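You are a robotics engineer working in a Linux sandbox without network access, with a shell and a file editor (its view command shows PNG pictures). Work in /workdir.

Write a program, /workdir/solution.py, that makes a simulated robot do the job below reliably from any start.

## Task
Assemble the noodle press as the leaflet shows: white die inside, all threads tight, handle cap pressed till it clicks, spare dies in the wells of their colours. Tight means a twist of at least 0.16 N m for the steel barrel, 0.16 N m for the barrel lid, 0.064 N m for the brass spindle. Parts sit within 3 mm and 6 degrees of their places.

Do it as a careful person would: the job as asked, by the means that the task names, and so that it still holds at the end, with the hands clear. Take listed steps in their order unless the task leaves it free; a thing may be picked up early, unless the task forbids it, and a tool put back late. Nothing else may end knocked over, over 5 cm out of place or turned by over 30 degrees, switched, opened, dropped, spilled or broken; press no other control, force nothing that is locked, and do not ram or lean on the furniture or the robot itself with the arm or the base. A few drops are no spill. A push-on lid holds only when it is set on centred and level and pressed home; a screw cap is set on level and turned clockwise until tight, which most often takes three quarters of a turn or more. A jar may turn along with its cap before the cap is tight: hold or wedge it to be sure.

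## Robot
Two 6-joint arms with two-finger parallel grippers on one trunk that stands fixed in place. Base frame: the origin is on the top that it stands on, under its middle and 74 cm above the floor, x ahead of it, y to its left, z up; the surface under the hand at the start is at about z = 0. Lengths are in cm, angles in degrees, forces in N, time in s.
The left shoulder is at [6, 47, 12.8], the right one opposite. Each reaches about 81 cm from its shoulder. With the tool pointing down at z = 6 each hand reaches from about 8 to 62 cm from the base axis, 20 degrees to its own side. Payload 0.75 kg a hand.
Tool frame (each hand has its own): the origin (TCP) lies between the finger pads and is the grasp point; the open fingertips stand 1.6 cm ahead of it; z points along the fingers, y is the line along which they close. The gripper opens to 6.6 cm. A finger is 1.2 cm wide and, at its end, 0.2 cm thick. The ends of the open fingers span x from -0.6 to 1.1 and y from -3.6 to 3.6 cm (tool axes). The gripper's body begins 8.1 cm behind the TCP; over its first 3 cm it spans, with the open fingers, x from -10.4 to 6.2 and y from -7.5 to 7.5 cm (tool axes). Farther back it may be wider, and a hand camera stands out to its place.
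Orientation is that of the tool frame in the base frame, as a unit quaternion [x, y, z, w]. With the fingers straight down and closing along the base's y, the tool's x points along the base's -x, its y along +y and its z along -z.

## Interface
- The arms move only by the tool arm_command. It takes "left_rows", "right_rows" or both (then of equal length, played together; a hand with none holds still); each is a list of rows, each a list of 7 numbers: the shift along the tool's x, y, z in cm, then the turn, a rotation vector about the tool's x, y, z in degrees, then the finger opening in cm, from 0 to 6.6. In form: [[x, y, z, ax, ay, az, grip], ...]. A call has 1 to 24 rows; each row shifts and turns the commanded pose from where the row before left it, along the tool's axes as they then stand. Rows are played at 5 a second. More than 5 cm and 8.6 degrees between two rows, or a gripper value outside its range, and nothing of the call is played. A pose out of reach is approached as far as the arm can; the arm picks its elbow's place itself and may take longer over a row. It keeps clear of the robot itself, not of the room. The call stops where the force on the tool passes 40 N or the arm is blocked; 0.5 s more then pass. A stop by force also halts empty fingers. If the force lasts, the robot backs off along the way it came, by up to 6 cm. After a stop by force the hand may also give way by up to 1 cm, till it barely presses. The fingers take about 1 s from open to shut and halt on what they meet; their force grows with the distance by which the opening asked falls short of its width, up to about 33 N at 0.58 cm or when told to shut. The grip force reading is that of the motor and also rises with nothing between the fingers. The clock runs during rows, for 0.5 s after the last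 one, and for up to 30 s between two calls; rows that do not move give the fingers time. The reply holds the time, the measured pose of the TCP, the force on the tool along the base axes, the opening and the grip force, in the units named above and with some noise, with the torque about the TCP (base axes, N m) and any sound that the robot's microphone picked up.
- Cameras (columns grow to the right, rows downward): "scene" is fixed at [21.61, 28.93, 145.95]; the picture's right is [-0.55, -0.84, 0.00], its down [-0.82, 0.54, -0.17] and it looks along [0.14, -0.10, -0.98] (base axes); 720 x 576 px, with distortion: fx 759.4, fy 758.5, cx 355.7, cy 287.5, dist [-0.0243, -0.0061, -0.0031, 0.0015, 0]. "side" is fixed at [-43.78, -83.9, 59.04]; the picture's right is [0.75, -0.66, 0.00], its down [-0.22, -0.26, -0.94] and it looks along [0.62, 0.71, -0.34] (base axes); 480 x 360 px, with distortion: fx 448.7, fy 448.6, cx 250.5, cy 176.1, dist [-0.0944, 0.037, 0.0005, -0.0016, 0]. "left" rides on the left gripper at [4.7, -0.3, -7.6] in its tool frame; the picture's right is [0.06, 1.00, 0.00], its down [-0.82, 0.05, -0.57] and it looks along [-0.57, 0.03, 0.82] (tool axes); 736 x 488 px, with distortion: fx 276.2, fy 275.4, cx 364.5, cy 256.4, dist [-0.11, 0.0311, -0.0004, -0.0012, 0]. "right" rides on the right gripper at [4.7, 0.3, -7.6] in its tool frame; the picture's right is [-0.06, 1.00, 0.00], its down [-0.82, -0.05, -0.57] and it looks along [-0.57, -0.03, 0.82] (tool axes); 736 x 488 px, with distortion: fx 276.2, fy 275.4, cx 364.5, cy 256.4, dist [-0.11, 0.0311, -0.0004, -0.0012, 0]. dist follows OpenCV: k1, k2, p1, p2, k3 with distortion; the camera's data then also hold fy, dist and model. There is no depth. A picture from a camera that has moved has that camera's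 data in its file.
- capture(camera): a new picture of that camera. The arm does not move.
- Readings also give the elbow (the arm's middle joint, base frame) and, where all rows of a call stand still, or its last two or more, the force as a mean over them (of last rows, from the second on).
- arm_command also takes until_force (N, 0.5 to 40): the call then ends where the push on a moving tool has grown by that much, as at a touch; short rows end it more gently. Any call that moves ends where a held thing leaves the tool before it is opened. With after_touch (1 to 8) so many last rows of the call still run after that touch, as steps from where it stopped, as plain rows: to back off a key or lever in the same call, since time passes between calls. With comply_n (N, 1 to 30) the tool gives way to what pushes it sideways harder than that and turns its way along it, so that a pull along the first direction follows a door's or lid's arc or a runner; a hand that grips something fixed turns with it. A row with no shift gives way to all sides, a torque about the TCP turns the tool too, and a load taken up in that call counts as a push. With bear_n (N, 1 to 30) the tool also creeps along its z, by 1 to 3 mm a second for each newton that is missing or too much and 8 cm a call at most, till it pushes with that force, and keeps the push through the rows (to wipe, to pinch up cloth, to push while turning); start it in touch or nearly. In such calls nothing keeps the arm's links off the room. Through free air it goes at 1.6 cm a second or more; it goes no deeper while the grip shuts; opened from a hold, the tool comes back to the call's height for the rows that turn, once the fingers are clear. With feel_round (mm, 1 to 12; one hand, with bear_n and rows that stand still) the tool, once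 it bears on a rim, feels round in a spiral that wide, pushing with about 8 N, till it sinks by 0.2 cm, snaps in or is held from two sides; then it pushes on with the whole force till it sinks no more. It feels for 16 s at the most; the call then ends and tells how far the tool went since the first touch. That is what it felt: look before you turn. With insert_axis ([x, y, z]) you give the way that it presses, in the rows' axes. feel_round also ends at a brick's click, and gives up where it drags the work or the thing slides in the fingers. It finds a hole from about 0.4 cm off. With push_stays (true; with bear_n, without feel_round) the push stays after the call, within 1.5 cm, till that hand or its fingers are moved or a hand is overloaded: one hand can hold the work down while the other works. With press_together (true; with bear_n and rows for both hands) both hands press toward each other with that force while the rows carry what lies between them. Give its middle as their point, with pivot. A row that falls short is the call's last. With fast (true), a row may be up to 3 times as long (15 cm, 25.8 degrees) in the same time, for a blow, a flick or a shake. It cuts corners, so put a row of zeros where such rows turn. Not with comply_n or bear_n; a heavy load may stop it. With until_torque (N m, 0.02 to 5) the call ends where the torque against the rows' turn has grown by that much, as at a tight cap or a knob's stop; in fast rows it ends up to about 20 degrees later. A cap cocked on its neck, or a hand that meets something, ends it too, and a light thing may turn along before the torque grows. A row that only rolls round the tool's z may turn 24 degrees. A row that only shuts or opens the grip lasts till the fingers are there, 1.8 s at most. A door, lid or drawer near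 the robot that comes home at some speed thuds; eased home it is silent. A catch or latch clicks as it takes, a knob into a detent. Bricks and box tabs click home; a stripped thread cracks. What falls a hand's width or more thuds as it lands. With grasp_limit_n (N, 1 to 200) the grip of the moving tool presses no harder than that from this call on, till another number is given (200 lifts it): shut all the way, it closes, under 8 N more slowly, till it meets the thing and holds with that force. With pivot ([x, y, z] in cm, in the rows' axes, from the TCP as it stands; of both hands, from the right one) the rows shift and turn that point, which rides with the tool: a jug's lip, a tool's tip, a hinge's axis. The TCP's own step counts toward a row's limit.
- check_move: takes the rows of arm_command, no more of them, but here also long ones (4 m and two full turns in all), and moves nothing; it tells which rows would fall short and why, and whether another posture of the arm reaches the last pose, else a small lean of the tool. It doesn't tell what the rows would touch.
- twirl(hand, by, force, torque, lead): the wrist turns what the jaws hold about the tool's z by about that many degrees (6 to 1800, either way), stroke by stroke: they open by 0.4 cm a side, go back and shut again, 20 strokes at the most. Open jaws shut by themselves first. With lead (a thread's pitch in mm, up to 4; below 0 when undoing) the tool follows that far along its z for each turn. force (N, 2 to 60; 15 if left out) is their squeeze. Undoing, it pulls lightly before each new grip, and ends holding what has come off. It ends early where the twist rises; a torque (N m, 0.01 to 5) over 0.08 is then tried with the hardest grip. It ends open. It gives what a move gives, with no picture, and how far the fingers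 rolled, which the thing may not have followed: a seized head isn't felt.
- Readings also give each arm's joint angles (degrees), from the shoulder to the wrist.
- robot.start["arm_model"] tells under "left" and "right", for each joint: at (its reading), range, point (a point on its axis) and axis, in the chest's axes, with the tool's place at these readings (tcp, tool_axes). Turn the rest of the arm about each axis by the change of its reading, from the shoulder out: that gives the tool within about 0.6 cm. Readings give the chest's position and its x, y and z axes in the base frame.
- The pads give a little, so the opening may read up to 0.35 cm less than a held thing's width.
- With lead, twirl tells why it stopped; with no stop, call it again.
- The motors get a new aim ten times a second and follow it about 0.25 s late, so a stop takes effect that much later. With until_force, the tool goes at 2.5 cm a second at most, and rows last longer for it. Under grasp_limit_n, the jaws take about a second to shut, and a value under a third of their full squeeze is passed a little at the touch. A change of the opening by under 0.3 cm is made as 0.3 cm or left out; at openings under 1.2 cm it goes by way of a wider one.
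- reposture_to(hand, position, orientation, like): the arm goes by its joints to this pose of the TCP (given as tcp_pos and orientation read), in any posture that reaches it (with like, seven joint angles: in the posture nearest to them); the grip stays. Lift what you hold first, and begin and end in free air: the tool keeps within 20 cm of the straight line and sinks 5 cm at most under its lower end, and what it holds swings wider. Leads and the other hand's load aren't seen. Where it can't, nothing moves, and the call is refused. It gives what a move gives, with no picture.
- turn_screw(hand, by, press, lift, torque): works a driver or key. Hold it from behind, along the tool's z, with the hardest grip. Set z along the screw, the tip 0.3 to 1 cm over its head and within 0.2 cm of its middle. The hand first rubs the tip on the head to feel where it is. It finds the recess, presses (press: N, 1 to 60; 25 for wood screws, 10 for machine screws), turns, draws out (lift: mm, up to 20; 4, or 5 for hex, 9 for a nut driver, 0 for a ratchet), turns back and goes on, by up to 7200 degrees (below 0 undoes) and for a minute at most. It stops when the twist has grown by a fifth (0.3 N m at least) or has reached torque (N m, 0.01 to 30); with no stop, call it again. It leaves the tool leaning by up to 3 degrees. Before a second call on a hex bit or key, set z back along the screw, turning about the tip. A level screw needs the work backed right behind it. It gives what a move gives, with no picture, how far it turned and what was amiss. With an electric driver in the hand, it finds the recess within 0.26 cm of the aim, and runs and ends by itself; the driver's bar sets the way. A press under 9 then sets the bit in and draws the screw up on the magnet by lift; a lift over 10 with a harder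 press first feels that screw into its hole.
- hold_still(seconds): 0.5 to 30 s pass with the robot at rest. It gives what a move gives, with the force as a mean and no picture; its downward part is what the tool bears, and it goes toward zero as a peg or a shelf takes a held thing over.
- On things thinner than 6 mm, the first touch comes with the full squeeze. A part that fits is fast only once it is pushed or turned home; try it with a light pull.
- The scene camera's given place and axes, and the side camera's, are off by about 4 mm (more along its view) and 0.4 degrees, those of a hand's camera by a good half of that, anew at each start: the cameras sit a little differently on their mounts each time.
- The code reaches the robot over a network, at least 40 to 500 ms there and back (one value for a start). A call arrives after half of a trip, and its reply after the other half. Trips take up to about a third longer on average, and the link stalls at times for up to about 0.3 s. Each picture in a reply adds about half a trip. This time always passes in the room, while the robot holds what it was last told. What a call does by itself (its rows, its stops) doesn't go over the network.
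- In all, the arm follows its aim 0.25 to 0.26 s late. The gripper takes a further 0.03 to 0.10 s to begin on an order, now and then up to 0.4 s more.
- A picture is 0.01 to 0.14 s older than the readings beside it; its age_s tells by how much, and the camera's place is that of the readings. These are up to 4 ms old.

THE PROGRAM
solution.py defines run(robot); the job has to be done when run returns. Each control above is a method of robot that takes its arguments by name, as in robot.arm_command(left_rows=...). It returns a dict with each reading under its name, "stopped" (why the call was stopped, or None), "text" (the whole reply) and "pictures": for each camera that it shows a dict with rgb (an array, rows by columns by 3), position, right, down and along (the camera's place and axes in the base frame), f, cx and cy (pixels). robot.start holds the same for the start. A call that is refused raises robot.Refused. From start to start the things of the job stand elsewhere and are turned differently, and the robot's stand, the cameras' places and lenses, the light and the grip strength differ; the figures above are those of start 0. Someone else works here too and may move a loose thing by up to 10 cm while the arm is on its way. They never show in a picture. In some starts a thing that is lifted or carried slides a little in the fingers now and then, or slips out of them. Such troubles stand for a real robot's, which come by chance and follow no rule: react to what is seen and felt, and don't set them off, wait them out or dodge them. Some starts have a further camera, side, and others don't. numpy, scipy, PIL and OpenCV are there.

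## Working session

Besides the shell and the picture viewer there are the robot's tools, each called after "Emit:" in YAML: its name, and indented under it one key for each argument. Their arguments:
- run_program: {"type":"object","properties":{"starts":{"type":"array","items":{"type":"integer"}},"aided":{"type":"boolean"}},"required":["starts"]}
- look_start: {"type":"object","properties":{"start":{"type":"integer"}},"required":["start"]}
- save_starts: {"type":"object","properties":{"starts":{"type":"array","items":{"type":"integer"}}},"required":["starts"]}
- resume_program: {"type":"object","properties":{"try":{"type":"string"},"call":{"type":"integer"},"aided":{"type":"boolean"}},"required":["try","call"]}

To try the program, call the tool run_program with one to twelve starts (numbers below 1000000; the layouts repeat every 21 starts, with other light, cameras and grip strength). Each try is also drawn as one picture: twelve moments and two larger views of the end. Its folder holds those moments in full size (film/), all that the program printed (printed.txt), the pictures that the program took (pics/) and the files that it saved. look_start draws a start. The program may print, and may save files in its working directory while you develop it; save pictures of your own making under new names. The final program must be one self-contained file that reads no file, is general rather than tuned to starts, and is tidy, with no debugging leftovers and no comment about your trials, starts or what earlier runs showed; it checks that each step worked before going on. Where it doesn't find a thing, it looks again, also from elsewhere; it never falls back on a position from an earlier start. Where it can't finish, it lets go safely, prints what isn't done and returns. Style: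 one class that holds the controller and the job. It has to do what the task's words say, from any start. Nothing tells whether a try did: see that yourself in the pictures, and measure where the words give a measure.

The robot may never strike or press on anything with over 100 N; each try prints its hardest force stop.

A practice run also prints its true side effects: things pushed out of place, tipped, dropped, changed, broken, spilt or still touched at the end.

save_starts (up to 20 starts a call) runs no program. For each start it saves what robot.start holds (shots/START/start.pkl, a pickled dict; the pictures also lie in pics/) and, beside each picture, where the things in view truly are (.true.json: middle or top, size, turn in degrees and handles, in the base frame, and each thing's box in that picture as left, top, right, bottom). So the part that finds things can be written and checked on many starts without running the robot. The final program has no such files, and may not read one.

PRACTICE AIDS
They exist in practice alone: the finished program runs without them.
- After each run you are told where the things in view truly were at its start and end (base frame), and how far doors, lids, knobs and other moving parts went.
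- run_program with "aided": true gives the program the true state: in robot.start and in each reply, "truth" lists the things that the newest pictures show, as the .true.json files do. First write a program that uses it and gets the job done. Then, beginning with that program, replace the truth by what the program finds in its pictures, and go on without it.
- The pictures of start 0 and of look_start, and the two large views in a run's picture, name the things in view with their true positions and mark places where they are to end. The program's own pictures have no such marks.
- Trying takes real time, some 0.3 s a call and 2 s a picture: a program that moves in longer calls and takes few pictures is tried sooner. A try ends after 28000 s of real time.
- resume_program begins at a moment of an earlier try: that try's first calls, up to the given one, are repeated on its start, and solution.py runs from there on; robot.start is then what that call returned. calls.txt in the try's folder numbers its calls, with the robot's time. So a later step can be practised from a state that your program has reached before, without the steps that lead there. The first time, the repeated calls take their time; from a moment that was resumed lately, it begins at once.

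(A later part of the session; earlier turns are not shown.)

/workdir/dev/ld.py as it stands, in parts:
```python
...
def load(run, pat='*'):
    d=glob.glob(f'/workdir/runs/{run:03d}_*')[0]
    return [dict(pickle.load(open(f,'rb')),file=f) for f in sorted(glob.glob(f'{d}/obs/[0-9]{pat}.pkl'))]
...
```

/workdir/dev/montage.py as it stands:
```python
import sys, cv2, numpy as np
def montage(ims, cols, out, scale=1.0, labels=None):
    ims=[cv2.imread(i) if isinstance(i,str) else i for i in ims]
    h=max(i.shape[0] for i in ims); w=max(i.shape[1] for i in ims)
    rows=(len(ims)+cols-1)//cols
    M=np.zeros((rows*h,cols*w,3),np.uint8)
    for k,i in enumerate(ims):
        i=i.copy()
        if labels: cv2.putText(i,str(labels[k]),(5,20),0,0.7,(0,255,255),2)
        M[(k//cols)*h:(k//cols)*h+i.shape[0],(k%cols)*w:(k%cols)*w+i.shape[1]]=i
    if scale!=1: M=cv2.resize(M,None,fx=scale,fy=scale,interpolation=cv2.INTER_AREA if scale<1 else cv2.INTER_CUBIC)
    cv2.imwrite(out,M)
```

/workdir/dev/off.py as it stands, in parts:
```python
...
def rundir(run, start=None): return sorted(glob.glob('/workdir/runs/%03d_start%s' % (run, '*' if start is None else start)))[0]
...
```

View /tmp/o.png

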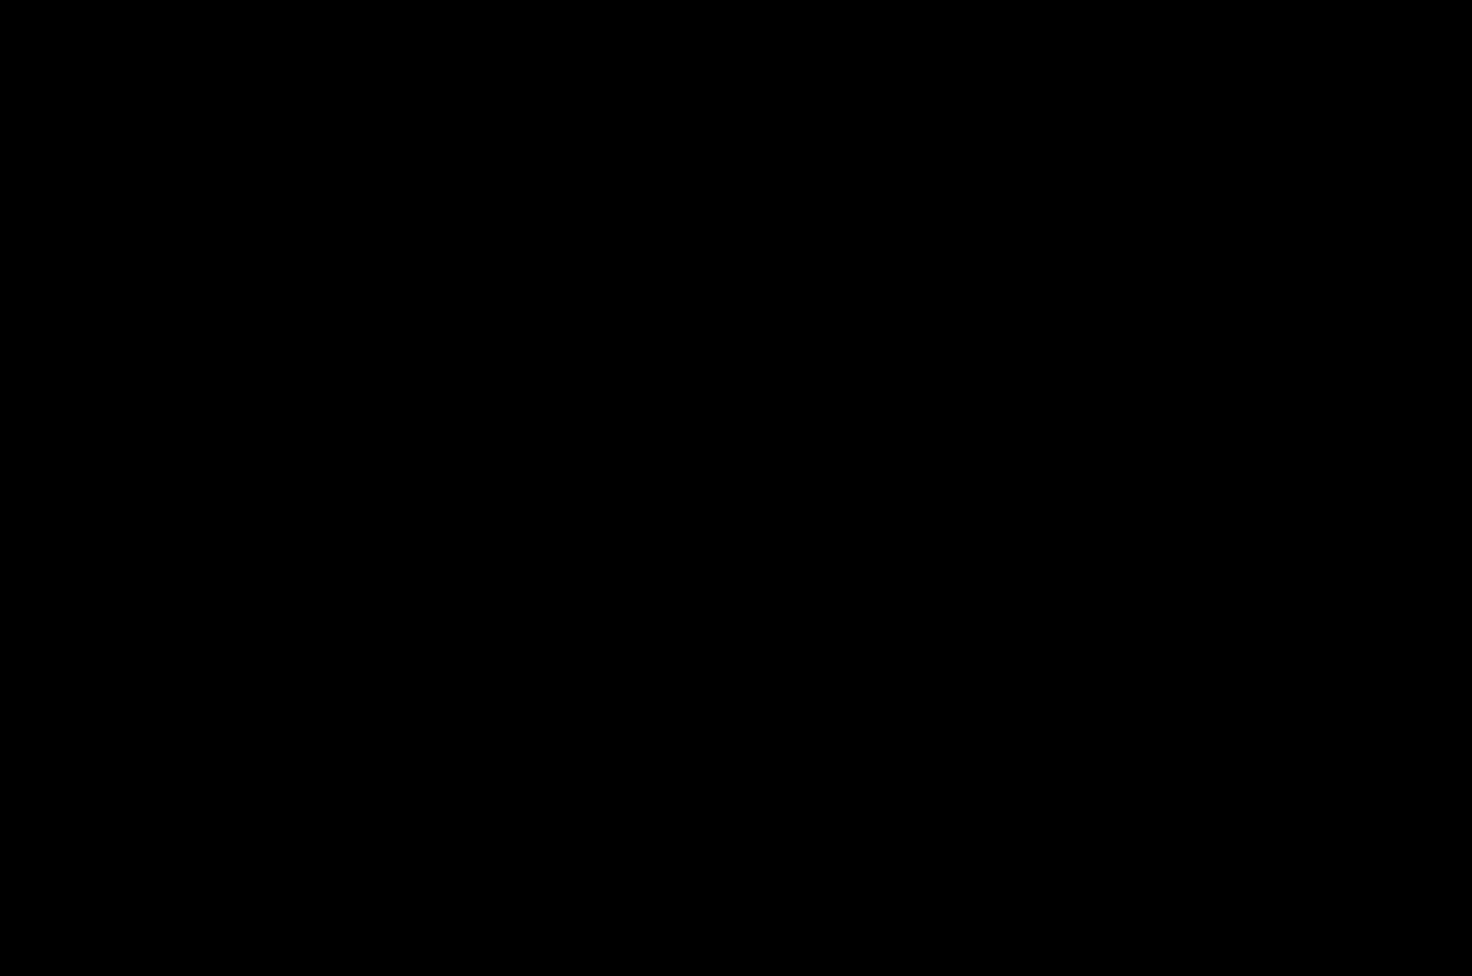

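```bash
cd /workdir/dev; cat hooks.py | head -70; cat > /tmp/m.py <<'E'
from off import *
for s,n in ((21009,427),(21028,738)):
    d=rundir(47,s)
    for f in sorted(glob.glob(d+'/obs/[0-9]*.pkl')):
        o=pickle.load(open(f,'rb'))
        if f.endswith('000.pkl'): print(o.keys())
E
PYTHONPATH=.:$PYTHONPATH python3 /tmp/m.py; ls ../runs/047_start21009/pics | grep png | tr '\n' ' '
```

```text
# ======== development hooks (not part of the final program)
import os as _os, pickle as _pickle, time as _time, types as _types, traceback as _tb
np.set_printoptions(linewidth=200, suppress=True, precision=2)
def _plain(a): return Record(**{k: v for k, v in vars(a).items() if k not in ('base', 'held', 'lens')})
class _Out(_pickle.Pickler):
    def persistent_id(self, o):
        if isinstance(o, _types.FunctionType) and globals().get(o.__name__) is o: return ('f', o.__name__)
        for k, v in SHAPES.items():
            if o is v: return ('s', k)
        if isinstance(o, np.ndarray) and o.ndim == 3 and o.shape[0] > 400 and o.shape[2] == 3: return ('i', cv2.imencode('.jpg', np.clip(o, 0, 255).astype(np.uint8), [cv2.IMWRITE_JPEG_QUALITY, 97])[1].tobytes())
        if isinstance(o, np.ndarray) and o.shape == (488, 736): return ('m', cv2.imencode('.png', o)[1].tobytes())
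class _In(_pickle.Unpickler):
    def persistent_load(self, p):
        if p[0] == 'i': return cv2.imdecode(np.frombuffer(p[1], np.uint8), 1).astype(np.float32)
        if p[0] == 'm': return cv2.imdecode(np.frombuffer(p[1], np.uint8), 0)
        return globals()[p[1]] if p[0] == 'f' else SHAPES[p[1]]
class _Counting:
    def __init__(self, robot, d): self._r, self._d, self.start, self.Refused = robot, d, robot.start, getattr(robot, 'Refused', Exception)
    def __getattr__(self, name):
        def f(**kw):
            d = self._d; r = getattr(self._r, name)(**kw); d.ncall += 1; d.now = r.get('time', d.now); d.reply = r
            extra = {k: v for k, v in kw.items() if 'rows' not in k}
            text = ' '.join(l for l in r['text'].split('\n') if not l.startswith(('left', 'right', 'chest', 'time')))
            if name != 'capture' and (r['stopped'] or text.strip() not in ('', 'ok')): d.log(name, r['stopped'], '|', text, {k: r[k] for k in r if 'sound' in k or 'heard' in k} or '')
            return r
        return f
class Dev(NoodlePress):
    SKIP = ('robot', 'logf', 'moves', 'reply', 't0')
    def __init__(self, robot, restore=None, log=True):
        self.moves = []; self.nview = 0; self.ncall = 0; self.tag = ''; self.now = 0; self.t0 = _time.time(); self.logf = None
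        if log:
            _os.makedirs('obs', exist_ok=True); self.logf = open('log.txt', 'w')
        if restore:
            self.has_bearings = True; self.__dict__.update(_In(open(restore, 'rb')).load()); self.robot = robot and _Counting(robot, self)
            for arm in self.arms: arm.moves = getattr(arm, 'moves', 0)
            for p in self.parts: p.tries, p.turned = getattr(p, 'tries', 0), getattr(p, 'turned', 0)
            if robot:
                for arm in self.arms: self.read(arm, robot.start)
        else: super().__init__(_Counting(robot, self))
    def log(self, *a):
        print('[%d %.0fs]' % (self.ncall, self.now), *['%.2f' % x if isinstance(x, (float, np.floating)) else x for x in a], file=self.logf, flush=True)
    note = log
    def save(self, name, views=False):
        state = {k: v for k, v in vars(self).items() if k not in self.SKIP}
        if not views: state.update(views=[], sights=[Record(**{**vars(s), 'view': None}) for s in self.sights])
        _Out(open('ck_%s.pkl' % name, 'wb')).dump(state); self.log('CHECKPOINT', name)
    def follow(self, arm, path, *a, **kw):
        stop = super().follow(arm, path, *a, **kw)
        self.moves.append(dict(side=arm.side, call=self.ncall, goal=path[-1] - arm.offset, start=path[0] - arm.offset, q=arm.q, aim=inverse(arm.nominal, arm.aim), stop=stop, kw=kw, force=arm.force, held=arm.held and arm.held.name))
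        return stop
    def look(self, arm):
        v = super().look(arm)
        pic = dict(self.reply['pictures'][arm.side]); pic['rgb'] = cv2.imencode('.png', pic['rgb'])[1]
        _pickle.dump(dict(pic=pic, side=arm.side, T=v.T, q=v.q, width=arm.width, tool=self.tool(arm), tag=self.tag, call=self.ncall, held=arm.held and arm.held.name, hold=arm.hold,
                          free=cv2.imencode('.png', v.free)[1], things=[(t.name, t.kind, t.T) for t in self.things], truth=self.reply.get('truth')), open('obs/%03d.pkl' % self.nview, 'wb'))
        if self.tag: self.log('view', self.nview)
        v.number = self.nview; self.nview += 1
        return v
    def dump(self):
        _pickle.dump(dict(moves=self.moves, arms=[_plain(a) for a in self.arms], foot=self.foot and self.foot.T,
                          sights=[(s.arm.side, s.q, s.weight, s.seen) for s in self.sights]), open('obs/end.pkl', 'wb'))
    def mount(self, part):
        self.save('%d' % self.ncall); self.log('MOUNT', part.name); super().mount(part)
    def recover(self):
        self.save('%d' % self.ncall); self.log('RECOVER'); super().recover()
    def get_bearings(self):
        if True:
            super().get_bearings(); self.save('%d' % self.ncall)
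dict_keys(['pic', 'side', 'T', 'q', 'width', 'tool', 'tag', 'call', 'held', 'hold', 'free', 'things', 'truth'])
dict_keys(['pic', 'side', 'T', 'q', 'width', 'tool', 'tag', 'call', 'held', 'hold', 'free', 'things', 'truth'])
000_left.png 000_right.png 000_scene.png 000_side.png 004_scene.png 006_left.png 009_left.png 011_left.png 014_left.png 017_left.png 019_left.png 022_left.png 024_left.png 030_left.png 033_left.png 035_left.png 039_left.png 042_left.png 044_left.png 047_left.png 049_left.png 052_left.png 056_left.png 063_right.png 065_right.png 068_right.png 072_right.png 074_right.png 077_right.png 079_right.png 083_right.png 087_right.png 090_right.png 092_right.png 094_right.png 097_right.png 100_right.png 103_right.png 105_right.png 109_right.png 113_left.png 120_left.png 132_left.png 135_left.png 137_left.png 147_left.png 163_left.png 167_left.png 174_left.png 186_left.png 189_left.png 197_left.png 205_left.png 209_left.png 219_left.png 230_left.png 233_left.png 246_left.png 249_left.png 255_left.png 269_left.png 272_left.png 280_left.png 289_left.png 292_left.png 299_left.png 312_left.png 316_left.png 322_left.png 332_left.png 336_left.png 342_left.png 353_left.png 356_left.png 363_left.png 373_left.png 376_left.png 384_left.png 394_left.png 397_left.png 405_left.png 414_left.png 417_left.png 423_left.png 435_left.png 438_left.png 448_left.png 451_left.png 457_left.png 469_left.png 472_left.png 474_left.png 480_left.png 490_left.png 493_left.png 499_left.png 507_left.png 510_left.png 517_left.png 528_left.png 531_left.png 537_left.png 547_left.png 550_left.png 556_left.png 565_left.png 568_left.png 574_left.png 590_left.png 593_left.png 599_left.png 608_left.png 611_left.png 618_left.png 628_left.png 631_left.png 637_left.png 648_left.png 652_left.png 658_left.png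 667_left.png 670_left.png 676_left.png 692_left.png 695_left.png 701_left.png 714_left.png 717_left.png 723_left.png 739_left.png 742_left.png 749_left.png 758_left.png 761_left.png 767_left.png 777_left.png 780_left.png 786_left.png 794_left.png 797_left.png 804_left.png 812_left.png 815_left.png 822_left.png 834_left.png 837_left.png 843_left.png 853_left.png 856_left.png 864_left.png 874_left.png 877_left.png 883_left.png 894_left.png 897_left.png 904_left.png 914_left.png 917_left.png 923_left.png 936_left.png 939_left.png 946_left.png 954_left.png 957_left.png 966_left.png 976_left.png 
```

```bash
cd /workdir/dev; cat > /tmp/m.py <<'E'
from off import *
rows=[]
for s,ns in ((21009,(424,427)),(21028,(735,738))):
    d=rundir(47,s); row=[]
    for f in sorted(glob.glob(d+'/obs/[0-9]*.pkl')):
        o=pickle.load(open(f,'rb'))
        if o['call'] in ns: row.append(cv2.imdecode(o['pic']['rgb'],1)[:,:,::-1])
    rows.append(np.hstack(row))
cv2.imwrite('/tmp/o.png', np.vstack(rows))
E
PYTHONPATH=.:$PYTHONPATH python3 /tmp/m.py; tail -30 ../runs/047_start21009/printed.txt | cut -c1-400
```

```text
real 2326 robot 1438 calls 921
```

View /tmp/o.png

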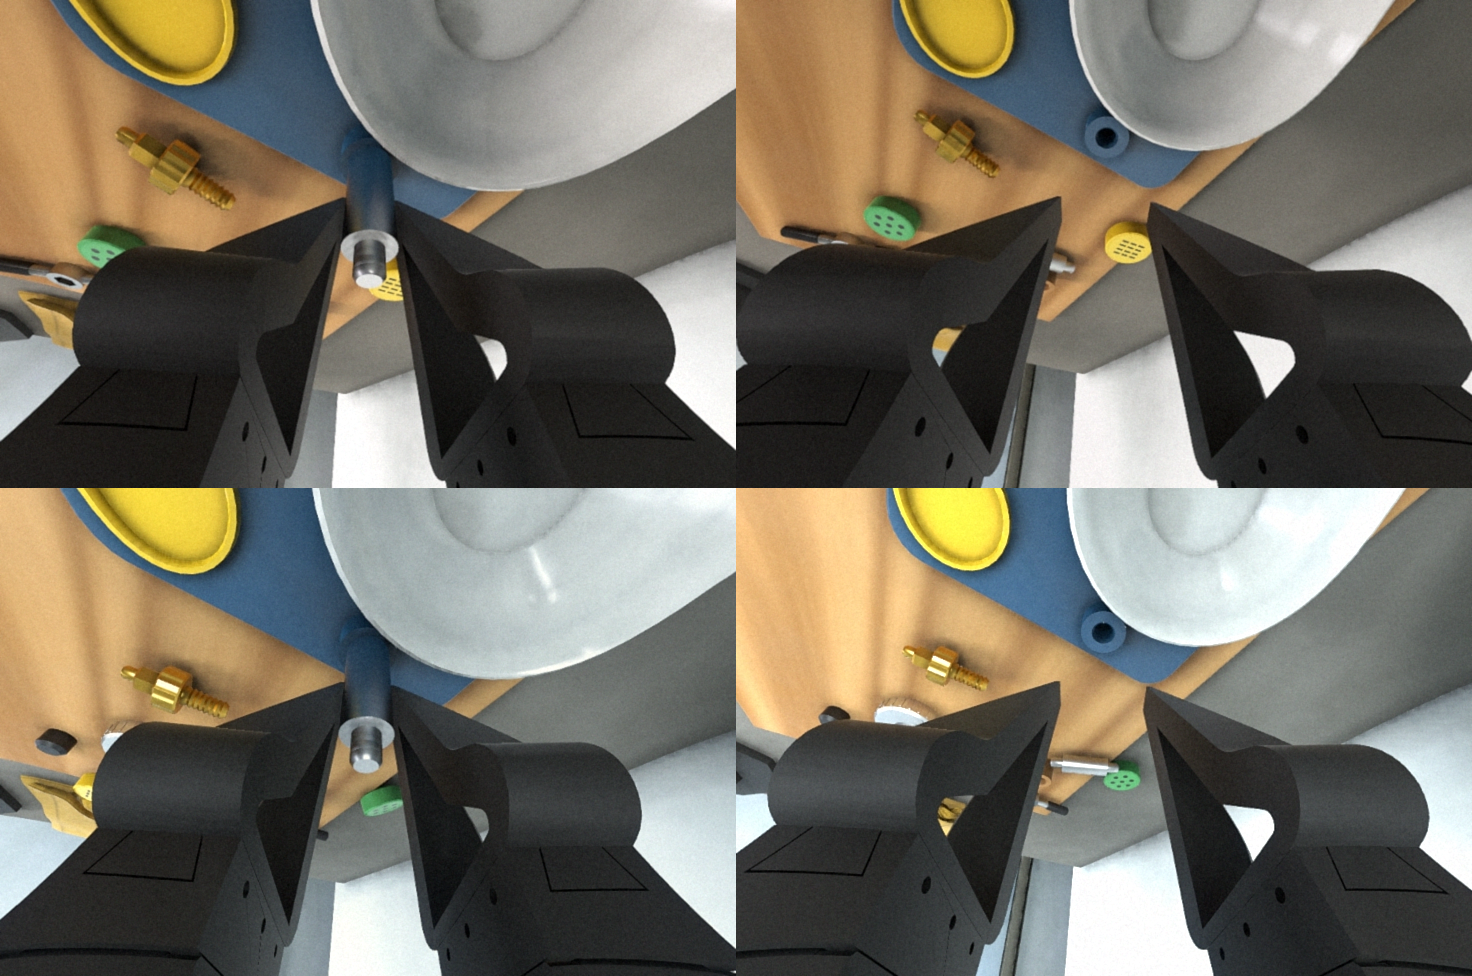

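```bash
cd /workdir; sed -n 261,490p src/g_control.py
```

```text
        poses = poses[strain(arm, poses) < 0.8]
        if len(poses):
            poses = poses[self.clearance(arm, inverse(arm, poses), OPEN, self.obstacles(arm)) > 2]
        return poses

    def inspect(self, arm, point, count, distances=(14, 17)):
        """Views of a point from unlike sides."""
        self.use(arm)
        poses, views = self.outlooks(arm, point, distances, (0, 15, 30)), []
        while len(poses) and len(views) < count:
            eyes = apply(poses, arm.mount[:3, 3])
            apart = np.min([np.full(len(eyes), 9), *(norm(eyes - view.T[:3, 3]) for view in views)], 0)
            k = (apart - norm(eyes - point) / 2 - 3 * strain(arm, poses) - tilt(poses @ DOWN) / 15
                 - norm(inverse(arm, poses) - arm.q) / 100).argmax()
            if self.reach(arm, poses[k]):
                views.append(self.look(arm))
            poses = np.delete(poses, k, 0)
        return views

    def overviews(self):
        """Views of the whole work place: from the fixed camera first, then from each hand held high."""
        for _ in range(2):
            yield make_view(self.robot.capture(camera='scene')['pictures']['scene'])
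        for arm in self.arms:
            yield from self.inspect(arm, np.r_[WORK_AREA.mean(0), 0], 4, [46])

    def find_foot_and_board(self):
        """From afar, the foot is the largest blue patch, with its wells to one side; the board is the wood round it."""
        grid = block((5, -50, 2), (75, 60, 2), CELL).reshape(351, 551, 3)
        for view in self.overviews():
            uv = pixels(view, grid)
            red, green, blue = sample(view.image, uv).transpose(2, 0, 1) * shown(view, uv)
            is_blue = (blue > 1.3 * red + 4) & (blue > green)
            plate, wood = (largest_patch(mask) for mask in (is_blue, (red > 1.15 * green) & (green > 1.2 * blue)))
            wells = cv2.erode(np.uint8(plate & ~is_blue), np.ones((7, 7))) > 0
            if plate.sum() * CELL ** 2 > 220 and wood.sum() * CELL ** 2 > 1800 and wells.any():
                break
        else:
            raise Failure('the foot and its board are not to be found')
        middle_of_plate = grid[plate].mean(0)
        foot = shift(*middle_of_plate[:2], 1.2) @ rz(heading(middle_of_plate - grid[wells].mean(0))) @ shift(2.9)
        place, size, yaw = cv2.minAreaRect(np.float32(grid[wood][:, :2]))
        board = shift(*place) @ rz(wrap(yaw + 90 * (size[0] > size[1]), 180))
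        for t, T in ((self.foot, foot), (self.board, board)):
            t.T = fit([posed(t, T)], [view], T, [2, 2, 1e-3, 1e-3, 1e-3, 10], blurs=(6, 4, 2.5, 1.5, 1)).motion @ T
        self.note('rough', plate.sum() * CELL ** 2, wood.sum() * CELL ** 2, size, step_of(self.foot.T), step_of(self.board.T))

    def sight_foot(self, arm):
        """Looks at the foot and adds what that tells about the arm to the calibration."""
        view = self.look(arm)
        if sum(s.arm is arm for s in self.sights) < 3:
            aim_view(view, [self.foot], 70)
        found = fit([self.foot], [view], view.T, [1.5, 1.5, 1.5, 4, 4, 4], blurs=(8, 5, 3, 2, 1.2, 0.8, 0.6))
        if found.score > 0.55 and found.count > 120:
            doubt = inv(found.information) + np.diag([0.03, 0.03, 0.03, 0.08, 0.08, 0.08]) ** 2
            self.sights.append(Record(arm=arm, view=view, q=view.q, weight=np.linalg.cholesky(inv(doubt)).T,
                                      seen=inv(view.T) @ found.motion @ self.foot.T))
            self.calibrate()

    def calibrate(self):
        """Fits the joints' offsets, the cameras' mounts, the arms' bases and the foot's place to the sights of it."""
        spread = np.r_[2, 2, 5, np.tile(np.ravel(DOUBTS), 2)]

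        def misfit(x):
            values = x * spread
            self.foot.T = self.rough_foot @ shift(*values[:2]) @ rz(values[2])
            for arm, (offset, remount, root) in zip(self.arms, values[3:].reshape(2, 3, 6)):
                arm.offset, arm.remount, arm.root = offset, remount, arm.nominal.root @ nudge(root)
            steps = step_of(np.array([inv(self.camera(s.arm, s.q)) @ self.foot.T @ inv(s.seen) for s in self.sights]))
            return np.r_[x, np.ravel([s.weight @ step for s, step in zip(self.sights, steps)])]
        self.fitted = least_squares(misfit, self.fitted, loss='soft_l1', f_scale=3, max_nfev=12).x
        misfit(self.fitted)

    def learn_arm(self, arm, wanted=9):
        """Looks at the foot from postures as unlike as they can be."""
        poses = self.outlooks(arm, apply(self.foot.T, [-3, 0, PLATE]), (21, 27))
        q = inverse(arm, poses) * [1.5, 1.5, 1, 1, 1, 0.4]
        distance = norm(q - q[strain(arm, poses).argmin()])
        chosen = [distance.argmin()]
        while len(chosen) < min(wanted + 4, len(poses)):
            chosen.append(distance.argmax())
            distance = np.minimum(distance, norm(q - q[chosen[-1]]))
        order, rest = chosen[:1], chosen[1:wanted]
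        while rest:
            order.append(min(rest, key=lambda k: norm(q[k] - q[order[-1]])))
            rest.remove(order[-1])
        for k in order + chosen[wanted:]:
            if self.reach(arm, poses[k]):
                self.sight_foot(arm)
            if sum(s.arm is arm for s in self.sights) >= wanted:
                return
        if sum(s.arm is arm for s in self.sights) < 5:
            raise Failure('the %s camera does not make out the foot' % arm.side)

    def survey(self, arm, points, views, distance=27, times=3, most=12):
        """Adds views from this hand till each of the points on its side has been seen so many times."""
        points = points[(points[:, 1] > self.foot.T[1, 3] - 5) == (arm is self.left)]
        if not len(points):
            return
        self.use(arm)
        targets = points[np.unique((points[:, :2] / 11).round(), axis=0, return_index=True)[1]]
        poses = np.vstack([self.outlooks(arm, target, [distance], (0, 20, 35))[::3] for target in targets])
        if not len(poses):
            return
        lens = posed(arm.lens, arm.mount)
        lens.free = finger_mask(lens, OPEN)
        seen = np.array([worth(posed(lens, T @ arm.mount), points) for T in poses])
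        need = times - sum((worth(view, points) for view in views), np.zeros(len(points)))
        q, chosen = inverse(arm, poses) * [1.5, 1.5, 1, 0.7, 0.7, 0.5], []
        while len(chosen) < most:
            gain = seen @ np.maximum(need, 0)
            for k in chosen:
                gain *= np.minimum(norm(poses[:, :3, 3] - poses[k, :3, 3]) / 8, 1)
            if gain.max() < 0.03 * len(points):
                break
            chosen.append(gain.argmax())
            need = need - seen[chosen[-1]]
        here = arm.q * [1.5, 1.5, 1, 0.7, 0.7, 0.5]
        while chosen:
            k = min(chosen, key=lambda k: norm(q[k] - here))
            chosen.remove(k)
            here = q[k]
            if self.reach(arm, poses[k]):
                views.append(self.look(arm))

    def ground(self, low, high):
        """Points all over the free table and board between two corners."""
        points = block((*low, 1.2), (*high, 1.2), 3.5)
        return points[gaps([POST, *self.room, self.left.base, self.right.base], points) > 1]

    def search(self, parts, views, low, high, fallen=False):
        """Finds the parts in the views, each where it fits best; one that isn't found has no pose.

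        A part that has fallen may lie in any way and, in a small area, on top of other things as well.
        """
        for part in parts:
            part.T = None
        perched = fallen and max(high - low) < 30
        top = max(centre(t)[2] + middle(t.kind) for t in self.rest_of()) if perched else 3
        views = [without(view, self.rest_of()) for view in views]
        volume = edge_volume(views, low - 3, high + 3, top + 6)
        free = gaps(self.room, volume.grid + [0, 0, 0.3], 1) > 0
        off_board = gaps([posed(self.board, shift(z=-30) @ self.board.T @ np.diag([1, 1, 50, 1]))], volume.grid)
        explained = [self.foot, self.board]
        for part in parts:
            known = self.rest_of()
            for t in known:
                if not any(t is e for e in explained):
                    explain(volume, t)
                    explained.append(t)
            levels = [(0, free & (off_board > -2)), (1.2, off_board < 2)]
            if part.kind == 'holder':
                levels = [(0.2, off_board < 0), (1.2, off_board < 0)]
            if perched:
                reach = norm(corners(part) - [0, 0, middle(part.kind)]).max()
                levels += [(z, gaps(self.rest_of(self.board), volume.grid + [0, 0, z], reach) < reach)
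                           for z in np.arange(1.6, top + LAYER, LAYER)]
            part.score = (0.42 if part.kind in ('pillar', 'spindle') else 0.5) + 0.06 * fallen
            turns = stances(part.kind, heading(self.board.T[:, 0]), fallen)
            for poses in candidates(volume, part.kind, turns, levels, 20 if fallen else 7):
                if has_tint(posed(part, poses[0]), best_views(views, centre(posed(part, poses[0]))), known):
                    for found in locate(part, poses, views, known):
                        if found.score > part.score and self.lies_well(posed(part, found.T), known):
                            part.score, part.T = found.score, found.T
                if part.score > 0.68:
                    break

    def lies_well(self, part, known):
        """Whether a part at its pose rests on something, and is not sunk into anything."""
        if part.kind == 'holder':
            return tilt(part.T) < 8 and gaps([t for t in known if t is not self.board], centre(part) + [[0, 0, 0.9]]) > 0.8
        points = np.linspace(apply(part.T, corners(part)), centre(part), 4, endpoint=False).reshape(-1, 3)
        return -0.45 < gaps([TABLE, *known], points).min() < 0.55

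    def get_bearings(self):
        """Calibrates both arms on the foot, and finds the board and all that lies about."""
        for arm in self.arms:
            self.crook(arm)
        self.withdraw()
        self.find_foot_and_board()
        self.rough_foot, self.fitted, self.sights = self.foot.T, np.zeros(39), []
        self.room, views = surroundings(self.board.T), []
        round_board = self.board.T[:2, 3] + np.outer([-1, 1], [24, 43])
        for arm in self.arms:
            self.use(arm)
            self.learn_arm(arm)
            views += [s.view for s in self.sights if s.arm is arm]
            self.survey(arm, self.ground(*round_board), views)
        for view in views:
            view.T = self.camera(view.arm, view.q)
        T = shift(*(self.foot.T - self.rough_foot)[:2, 3]) @ self.board.T
        self.board.T = fit([posed(self.board, T)], views, T, [1, 1, 1e-3, 1e-3, 1e-3, 2], [self.foot],
                           (10, 6, 4, 2, 1)).motion @ T
        self.room = surroundings(self.board.T)
        self.search([t for kind in PLAINEST_FIRST for t in self.things if t.kind == kind], views, *round_board)
        missing = [part for part in self.parts if part.T is None]
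        if missing:
            for arm in (self.right, self.left):
                self.survey(arm, self.ground(*WORK_AREA), views)
            self.search(missing, views, *WORK_AREA)
        self.unseen, self.sights, self.has_bearings = [], [], True

    def find(self, part, near=None):
        """Looks for a part: round a point, if one is given, then everywhere, round the press, and everywhere from closer by."""
        press, on_press = self.foot.T[:3, 3], posed(part, shift(z=part.depth) @ self.seat(part))
        rounds = [] if near is None else [(near, 5, 20), (near, 14, 24)]
        part.T, self.unseen = None, [ANYTHING, on_press]
        for point, reach, distance in [*rounds, (press, 99, 27), (press, 14, 20), (press, 99, 22)]:
            (low, high), views = np.clip([point[:2] - reach, point[:2] + reach], *WORK_AREA), []
            if np.abs(centre(on_press) - point)[:2].max() < reach:
                views = self.inspect(self.left, centre(on_press), 4)
            for arm in sorted(self.arms, key=lambda arm: arm.parked):
                self.survey(arm, self.ground(low, high), views, distance)
            for fallen in (False, True):
                self.search([part], views, low, high, fallen)
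                self.note('find', part.name, len(views), part.score, part.T is not None and (centre(part), tilt(part.T)))
                if part.T is not None:
                    sunk = max(-gaps([TABLE, self.board], apply(part.T, corners(part))).min(), 0)
                    part.T, self.unseen = shift(z=sunk) @ part.T, []
                    return
        part.tries += 3
        raise Failure('the %s is not to be found' % part.name)
```

```bash
cd /workdir; cat src/d_search.py; sed -n 1,20p src/a_geometry.py; cat dev/build.py; cat dev/full.py
```

```text
# ---------------------------------------------------------------- finding parts

CELL, LAYER = 0.2, 0.4


def edge_volume(views, low, high, top):
    """For each height, how well the views agree on a level edge at each place, and its direction."""
    grid = np.stack(np.meshgrid(np.arange(low[0], high[0], CELL), np.arange(low[1], high[1], CELL), [0.0],
                                indexing='ij'), -1)[:, :, 0]
    heights = np.arange(0, top, LAYER)
    field = np.zeros((len(heights), 2, *grid.shape[:2]), np.float32)
    weights = np.full((len(heights), 1, *grid.shape[:2]), 0.4, np.float32)
    for view in views:
        useful = np.argwhere(worth(view, grid[::5, ::5]) > 0) * 5
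        if not len(useful):
            continue
        rows, columns = (slice(max(a - 15, 0), b + 15) for a, b in zip(useful.min(0), useful.max(0)))
        patch, image = grid[rows, columns], cv2.GaussianBlur(view.image, (0, 0), 0.8)
        way = view.T[:3, 3] - patch
        weight = np.clip((48 - norm(way)) / 18, 0, 1) * np.clip((unit(way)[..., 2] - 0.5) / 0.3, 0, 1)
        for k, z in enumerate(heights):
            uv = pixels(view, patch + [0, 0, z])
            seen = weight * cv2.erode(np.uint8(shown(view, uv)), np.ones((3, 3)))
            field[k, :, rows, columns] += edge_field(sample(image, uv)).transpose(2, 0, 1) * seen
            weights[k, 0, rows, columns] += seen
    return Record(grid=grid, field=field / weights)


def stance_scores(volume, part):
    """How well the part, shifted to each cell of the volume, matches the edges there."""
    eye = np.array([0.1, 0.2, 300])
    points, ways, off = edges(part, eye, 0.7 if part.kind in ('bowl', 'bridge') else 0.45)
    keep = ~hidden([part], off, eye) & (norm(ways[:, :2]) > 0.6)
    size = volume.grid.shape[:2]
    scores = np.zeros(size, np.float32)
    cells = np.round(points[keep] / [CELL, CELL, LAYER]).astype(int)
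    for (i, j, k), (c, s) in zip(cells, unit(ways[keep, :2])):
        if 0 <= k < len(volume.field):
            here = tuple(slice(max(-d, 0), max(n - max(d, 0), 0)) for d, n in zip((i, j), size))
            there = tuple(slice(max(d, 0), max(n + min(d, 0), 0)) for d, n in zip((i, j), size))
            scores[here] += np.float32(c * c - s * s) * volume.field[k, 0][there]
            scores[here] -= np.float32(2 * c * s) * volume.field[k, 1][there]
    return scores / max(len(cells), 1)


def stances(kind, board_yaw, fallen):
    """The ways in which a part may be turned as it lies about: flat or propped on the board's edge, unless it has fallen."""
    if fallen:
        return [rz(a) @ ry(lean) for lean in {'bowl': (0, 15), 'bridge': (0, 15, 30)}.get(kind, (0, 20, 45, 70, 90, 115))
                for a in range(0, 360, 15 if lean else 360 if kind in ROUND else 10)]
    if kind in ('bridge', 'handle'):
        return [rz(a) for a in range(0, 180, 6)]
    if kind == 'pillar':
        return [rz(0), *(rz(a) @ ry(90) for a in range(0, 180, 12))]
    if kind == 'spindle':
        return [rz(a) @ ry(90) for a in range(0, 360, 12)]
    if kind in ('die', 'piston', 'lid', 'barrel'):
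        return [rz(0), *(rz(board_yaw + a) @ ry(lean) for a in range(0, 360, 90) for lean in (17, 30))]
    return [rz(0)]


def resting(part, height):
    """The part's pose when it is lowered onto a level at that height."""
    return shift(z=height - apply(part.T, corners(part))[:, 2].min()) @ part.T


def explain(volume, known):
    """Takes the edges of a known thing out of the volume."""
    near = norm(volume.grid[..., :2] - centre(known)[:2]) < norm(corners(known)).max() + 1
    for k, layer in enumerate(volume.field):
        layer[:, near] *= np.min([gaps([known], volume.grid[near] + [0, 0, k * LAYER + dz], 1) for dz in (-0.6, 0, 0.6)], 0) > 0.3


def without(view, known):
    """A copy of the view that is blind along the edges of known things."""
    view = Record(**{**vars(view), 'free': view.free.copy()})
    for u, v in outline(view, known, spacing=2.5)[1].round().astype(int).tolist():
        cv2.circle(view.free, (u, v), 2, 0, -1)
    return view


def candidates(volume, kind, turns, levels, count):
    """Places where a part best matches the volume, each with its likeliest poses.

    levels are pairs of a height on which the part may rest and the cells where it may do so.
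    """
    levels = [(height, cells) for height, cells in levels if cells.any()]
    poses, scores, heights, found = [], [], [], []
    for R in turns if levels else ():
        poses.append(resting(thing(kind, R @ shift(z=-middle(kind))), 0))
        stack = [stance_scores(volume, thing(kind, shift(z=height) @ poses[-1])) * cells for height, cells in levels]
        scores.append(np.max(stack, 0).ravel())
        heights.append(np.argmax(stack, 0).astype(np.uint8).ravel())
    scores, grid = np.array(scores), volume.grid.reshape(-1, 3)
    best = scores.max(0, initial=0)
    while len(found) < count and best.max() > 0.06:
        near = np.flatnonzero(norm(grid - grid[best.argmax()]) < 1.6)
        cells = near[scores[:, near].argmax(1)]
        found.append([shift(*grid[cells[k], :2], levels[heights[k][cells[k]]][0]) @ poses[k]
                      for k in np.argsort(-scores[:, near].max(1))[:4]])
        best[near] = -1
    return found


def locate(part, poses, views, known):
    """Fits of a part to the views: from these poses on, and then from the best so far, tipped each way."""
    if part.kind == 'handle':
        poses = [poses[0] @ about((0, 0, 0.6), rx(roll)) for roll in (0, 45, 90, -45)]
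    if part.kind == 'spindle':
        poses = [*poses, about(centre(posed(part, poses[0])), rz(180)) @ poses[0]]
    fits, best = [], 0.33
    while poses:
        T = poses.pop(0)
        point = centre(posed(part, T))
        found = fit([posed(part, T)], best_views(views, point), shift(*point), [0.4, 0.4, 0.4, 10, 10, 10], known)
        fits.append(Record(score=found.score * (found.count > 25), T=levelled(part.kind, found.motion @ T)))
        lead = max(fits, key=lambda f: f.score)
        if lead.score < 0.25:
            break
        if not poses and best + 0.02 < lead.score < 0.76:
            best, point = lead.score, centre(posed(part, lead.T))
            poses = [about(point, turn(axis, angle)) @ lead.T for axis, angle in product(range(3), (-14, 14))]
    return fits


def has_tint(part, views, hiders):
    """Whether a part at its pose shows its own colour in the views."""
    red, green, blue = colour(part, views, hiders) + 1
    chroma = np.log([red / blue, green / red])
    if part.tint in GREYS:
        return norm(chroma) < GREYS[part.tint] and (part.tint != 'black' or green < 115)
    return norm(chroma) > 0.3 and HUES[part.tint][0] < heading(chroma) < HUES[part.tint][1]


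@cache
def middle(kind):
    return corners(thing(kind))[:, 2].max() / 2


def centre(part):
    return apply(part.T, [0, 0, middle(part.kind)])


def levelled(kind, T):
    """The same pose of a round part, turned about its own axis till its y is level."""
    if kind not in ROUND:
        return T @ about((0, 0, 0.6), rx(180)) if kind == 'handle' and tilt(T) > 90 else T
    if kind == 'pillar' and tilt(T) > 90:
        T = T @ about((0, 0, middle(kind)), rx(180))
    return shift(*T[:3, 3]) @ rz(heading(T[:3, 2]) if tilt(T) > 1e-3 else 0) @ ry(tilt(T))


def best_views(views, point, count=6):
    values = np.array([(worth(view, point[None]) + worth(view, point[None], 0))[0] / norm(view.T[:3, 3] - point) for view in views])
    return [views[k] for k in np.argsort(-values)[:count] if values[k] > 0]


def colour(part, views, hiders=()):
    """The median colour of a part's upward faces."""
    points, ways = [], np.arange(0, 360, 20)
    for s in part.shape[:1]:
        for a, b, normal in zip(s.a[s.real], s.b[s.real], s.normal[s.real]):
            for share in (np.arange(int(norm(b - a) / 0.3)) + 0.5) / max(int(norm(b - a) / 0.3), 1):
                r, z = a + share * (b - a) + 0.03 * normal
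                ring = part.T @ s.at @ rz(ways)
                points.append(apply(ring, [r, 0, z])[ring[:, 2, :3] @ [normal[0], 0, normal[1]] > 0.5])
    points, colours = np.vstack(points), [np.zeros((0, 3))]
    for view in views:
        uv = pixels(view, points)
        keep = shown(view, uv) & ~hidden([part, *hiders], points, view.T[:3, 3])
        if keep.any():
            colours.append(sample(view.image, uv[keep][None])[0])
    colours = np.vstack(colours)
    return np.median(colours, 0) if len(colours) else np.zeros(3)
"""Assembles the noodle press with two soft arms, guided by their hand cameras.

Lengths are in cm and angles in degrees.  A pose is a 4 x 4 matrix in the base frame.
"""
from functools import cache
from itertools import product
from types import SimpleNamespace as Record

import cv2
import numpy as np
from scipy.optimize import least_squares
from scipy.spatial.transform import Rotation


# ---------------------------------------------------------------- poses

def turn(axis, angle):
    """Pose, or stack of poses, turned about the x (0), y (1) or z (2) axis."""
    a = np.radians(angle)
    i, j = (axis + 1) % 3, (axis + 2) % 3
"""build.py [dev-script]: joins src/*.py (and, for development, the hooks and a script) into solution.py"""
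import sys, glob, re
src = ''.join(open(f).read() for f in sorted(glob.glob('/workdir/src/*.py')))
if len(sys.argv) > 1:
    src += open('/workdir/dev/hooks.py').read() + open(sys.argv[1]).read()
else:
    src = ''.join(l for l in src.splitlines(True) if not re.match(r'\s*self\.note\(', l))
open('/workdir/solution.py', 'w').write(src)
compile(src, 'solution.py', 'exec')
def run(robot):
    d = Dev(robot); d.tag = 'job'
    try: d.assemble()
    except Exception: d.log(_tb.format_exc()); print('CRASH')
    finally:
        d.dump(); print('real %.0f robot %.0f calls %d' % (_time.time() - d.t0, d.now, d.ncall))
```

```bash
cd /workdir/dev; timeout 500 python3 mock2.py 0 5 2>&1 | tail -12 | cut -c1-200
```

```text
The press is assembled.
0 cpu 62 robot 1274 calls 502
The press is assembled.
5 cpu 42 robot 1521 calls 615
```

```bash
cd /workdir; python3 dev/build.py dev/full.py; rm -rf /tmp/src_run048; cp -r src /tmp/src_run048; df -h /workdir | tail -1
```

```text
/dev/vda        252G   11G   71G  13% /
```

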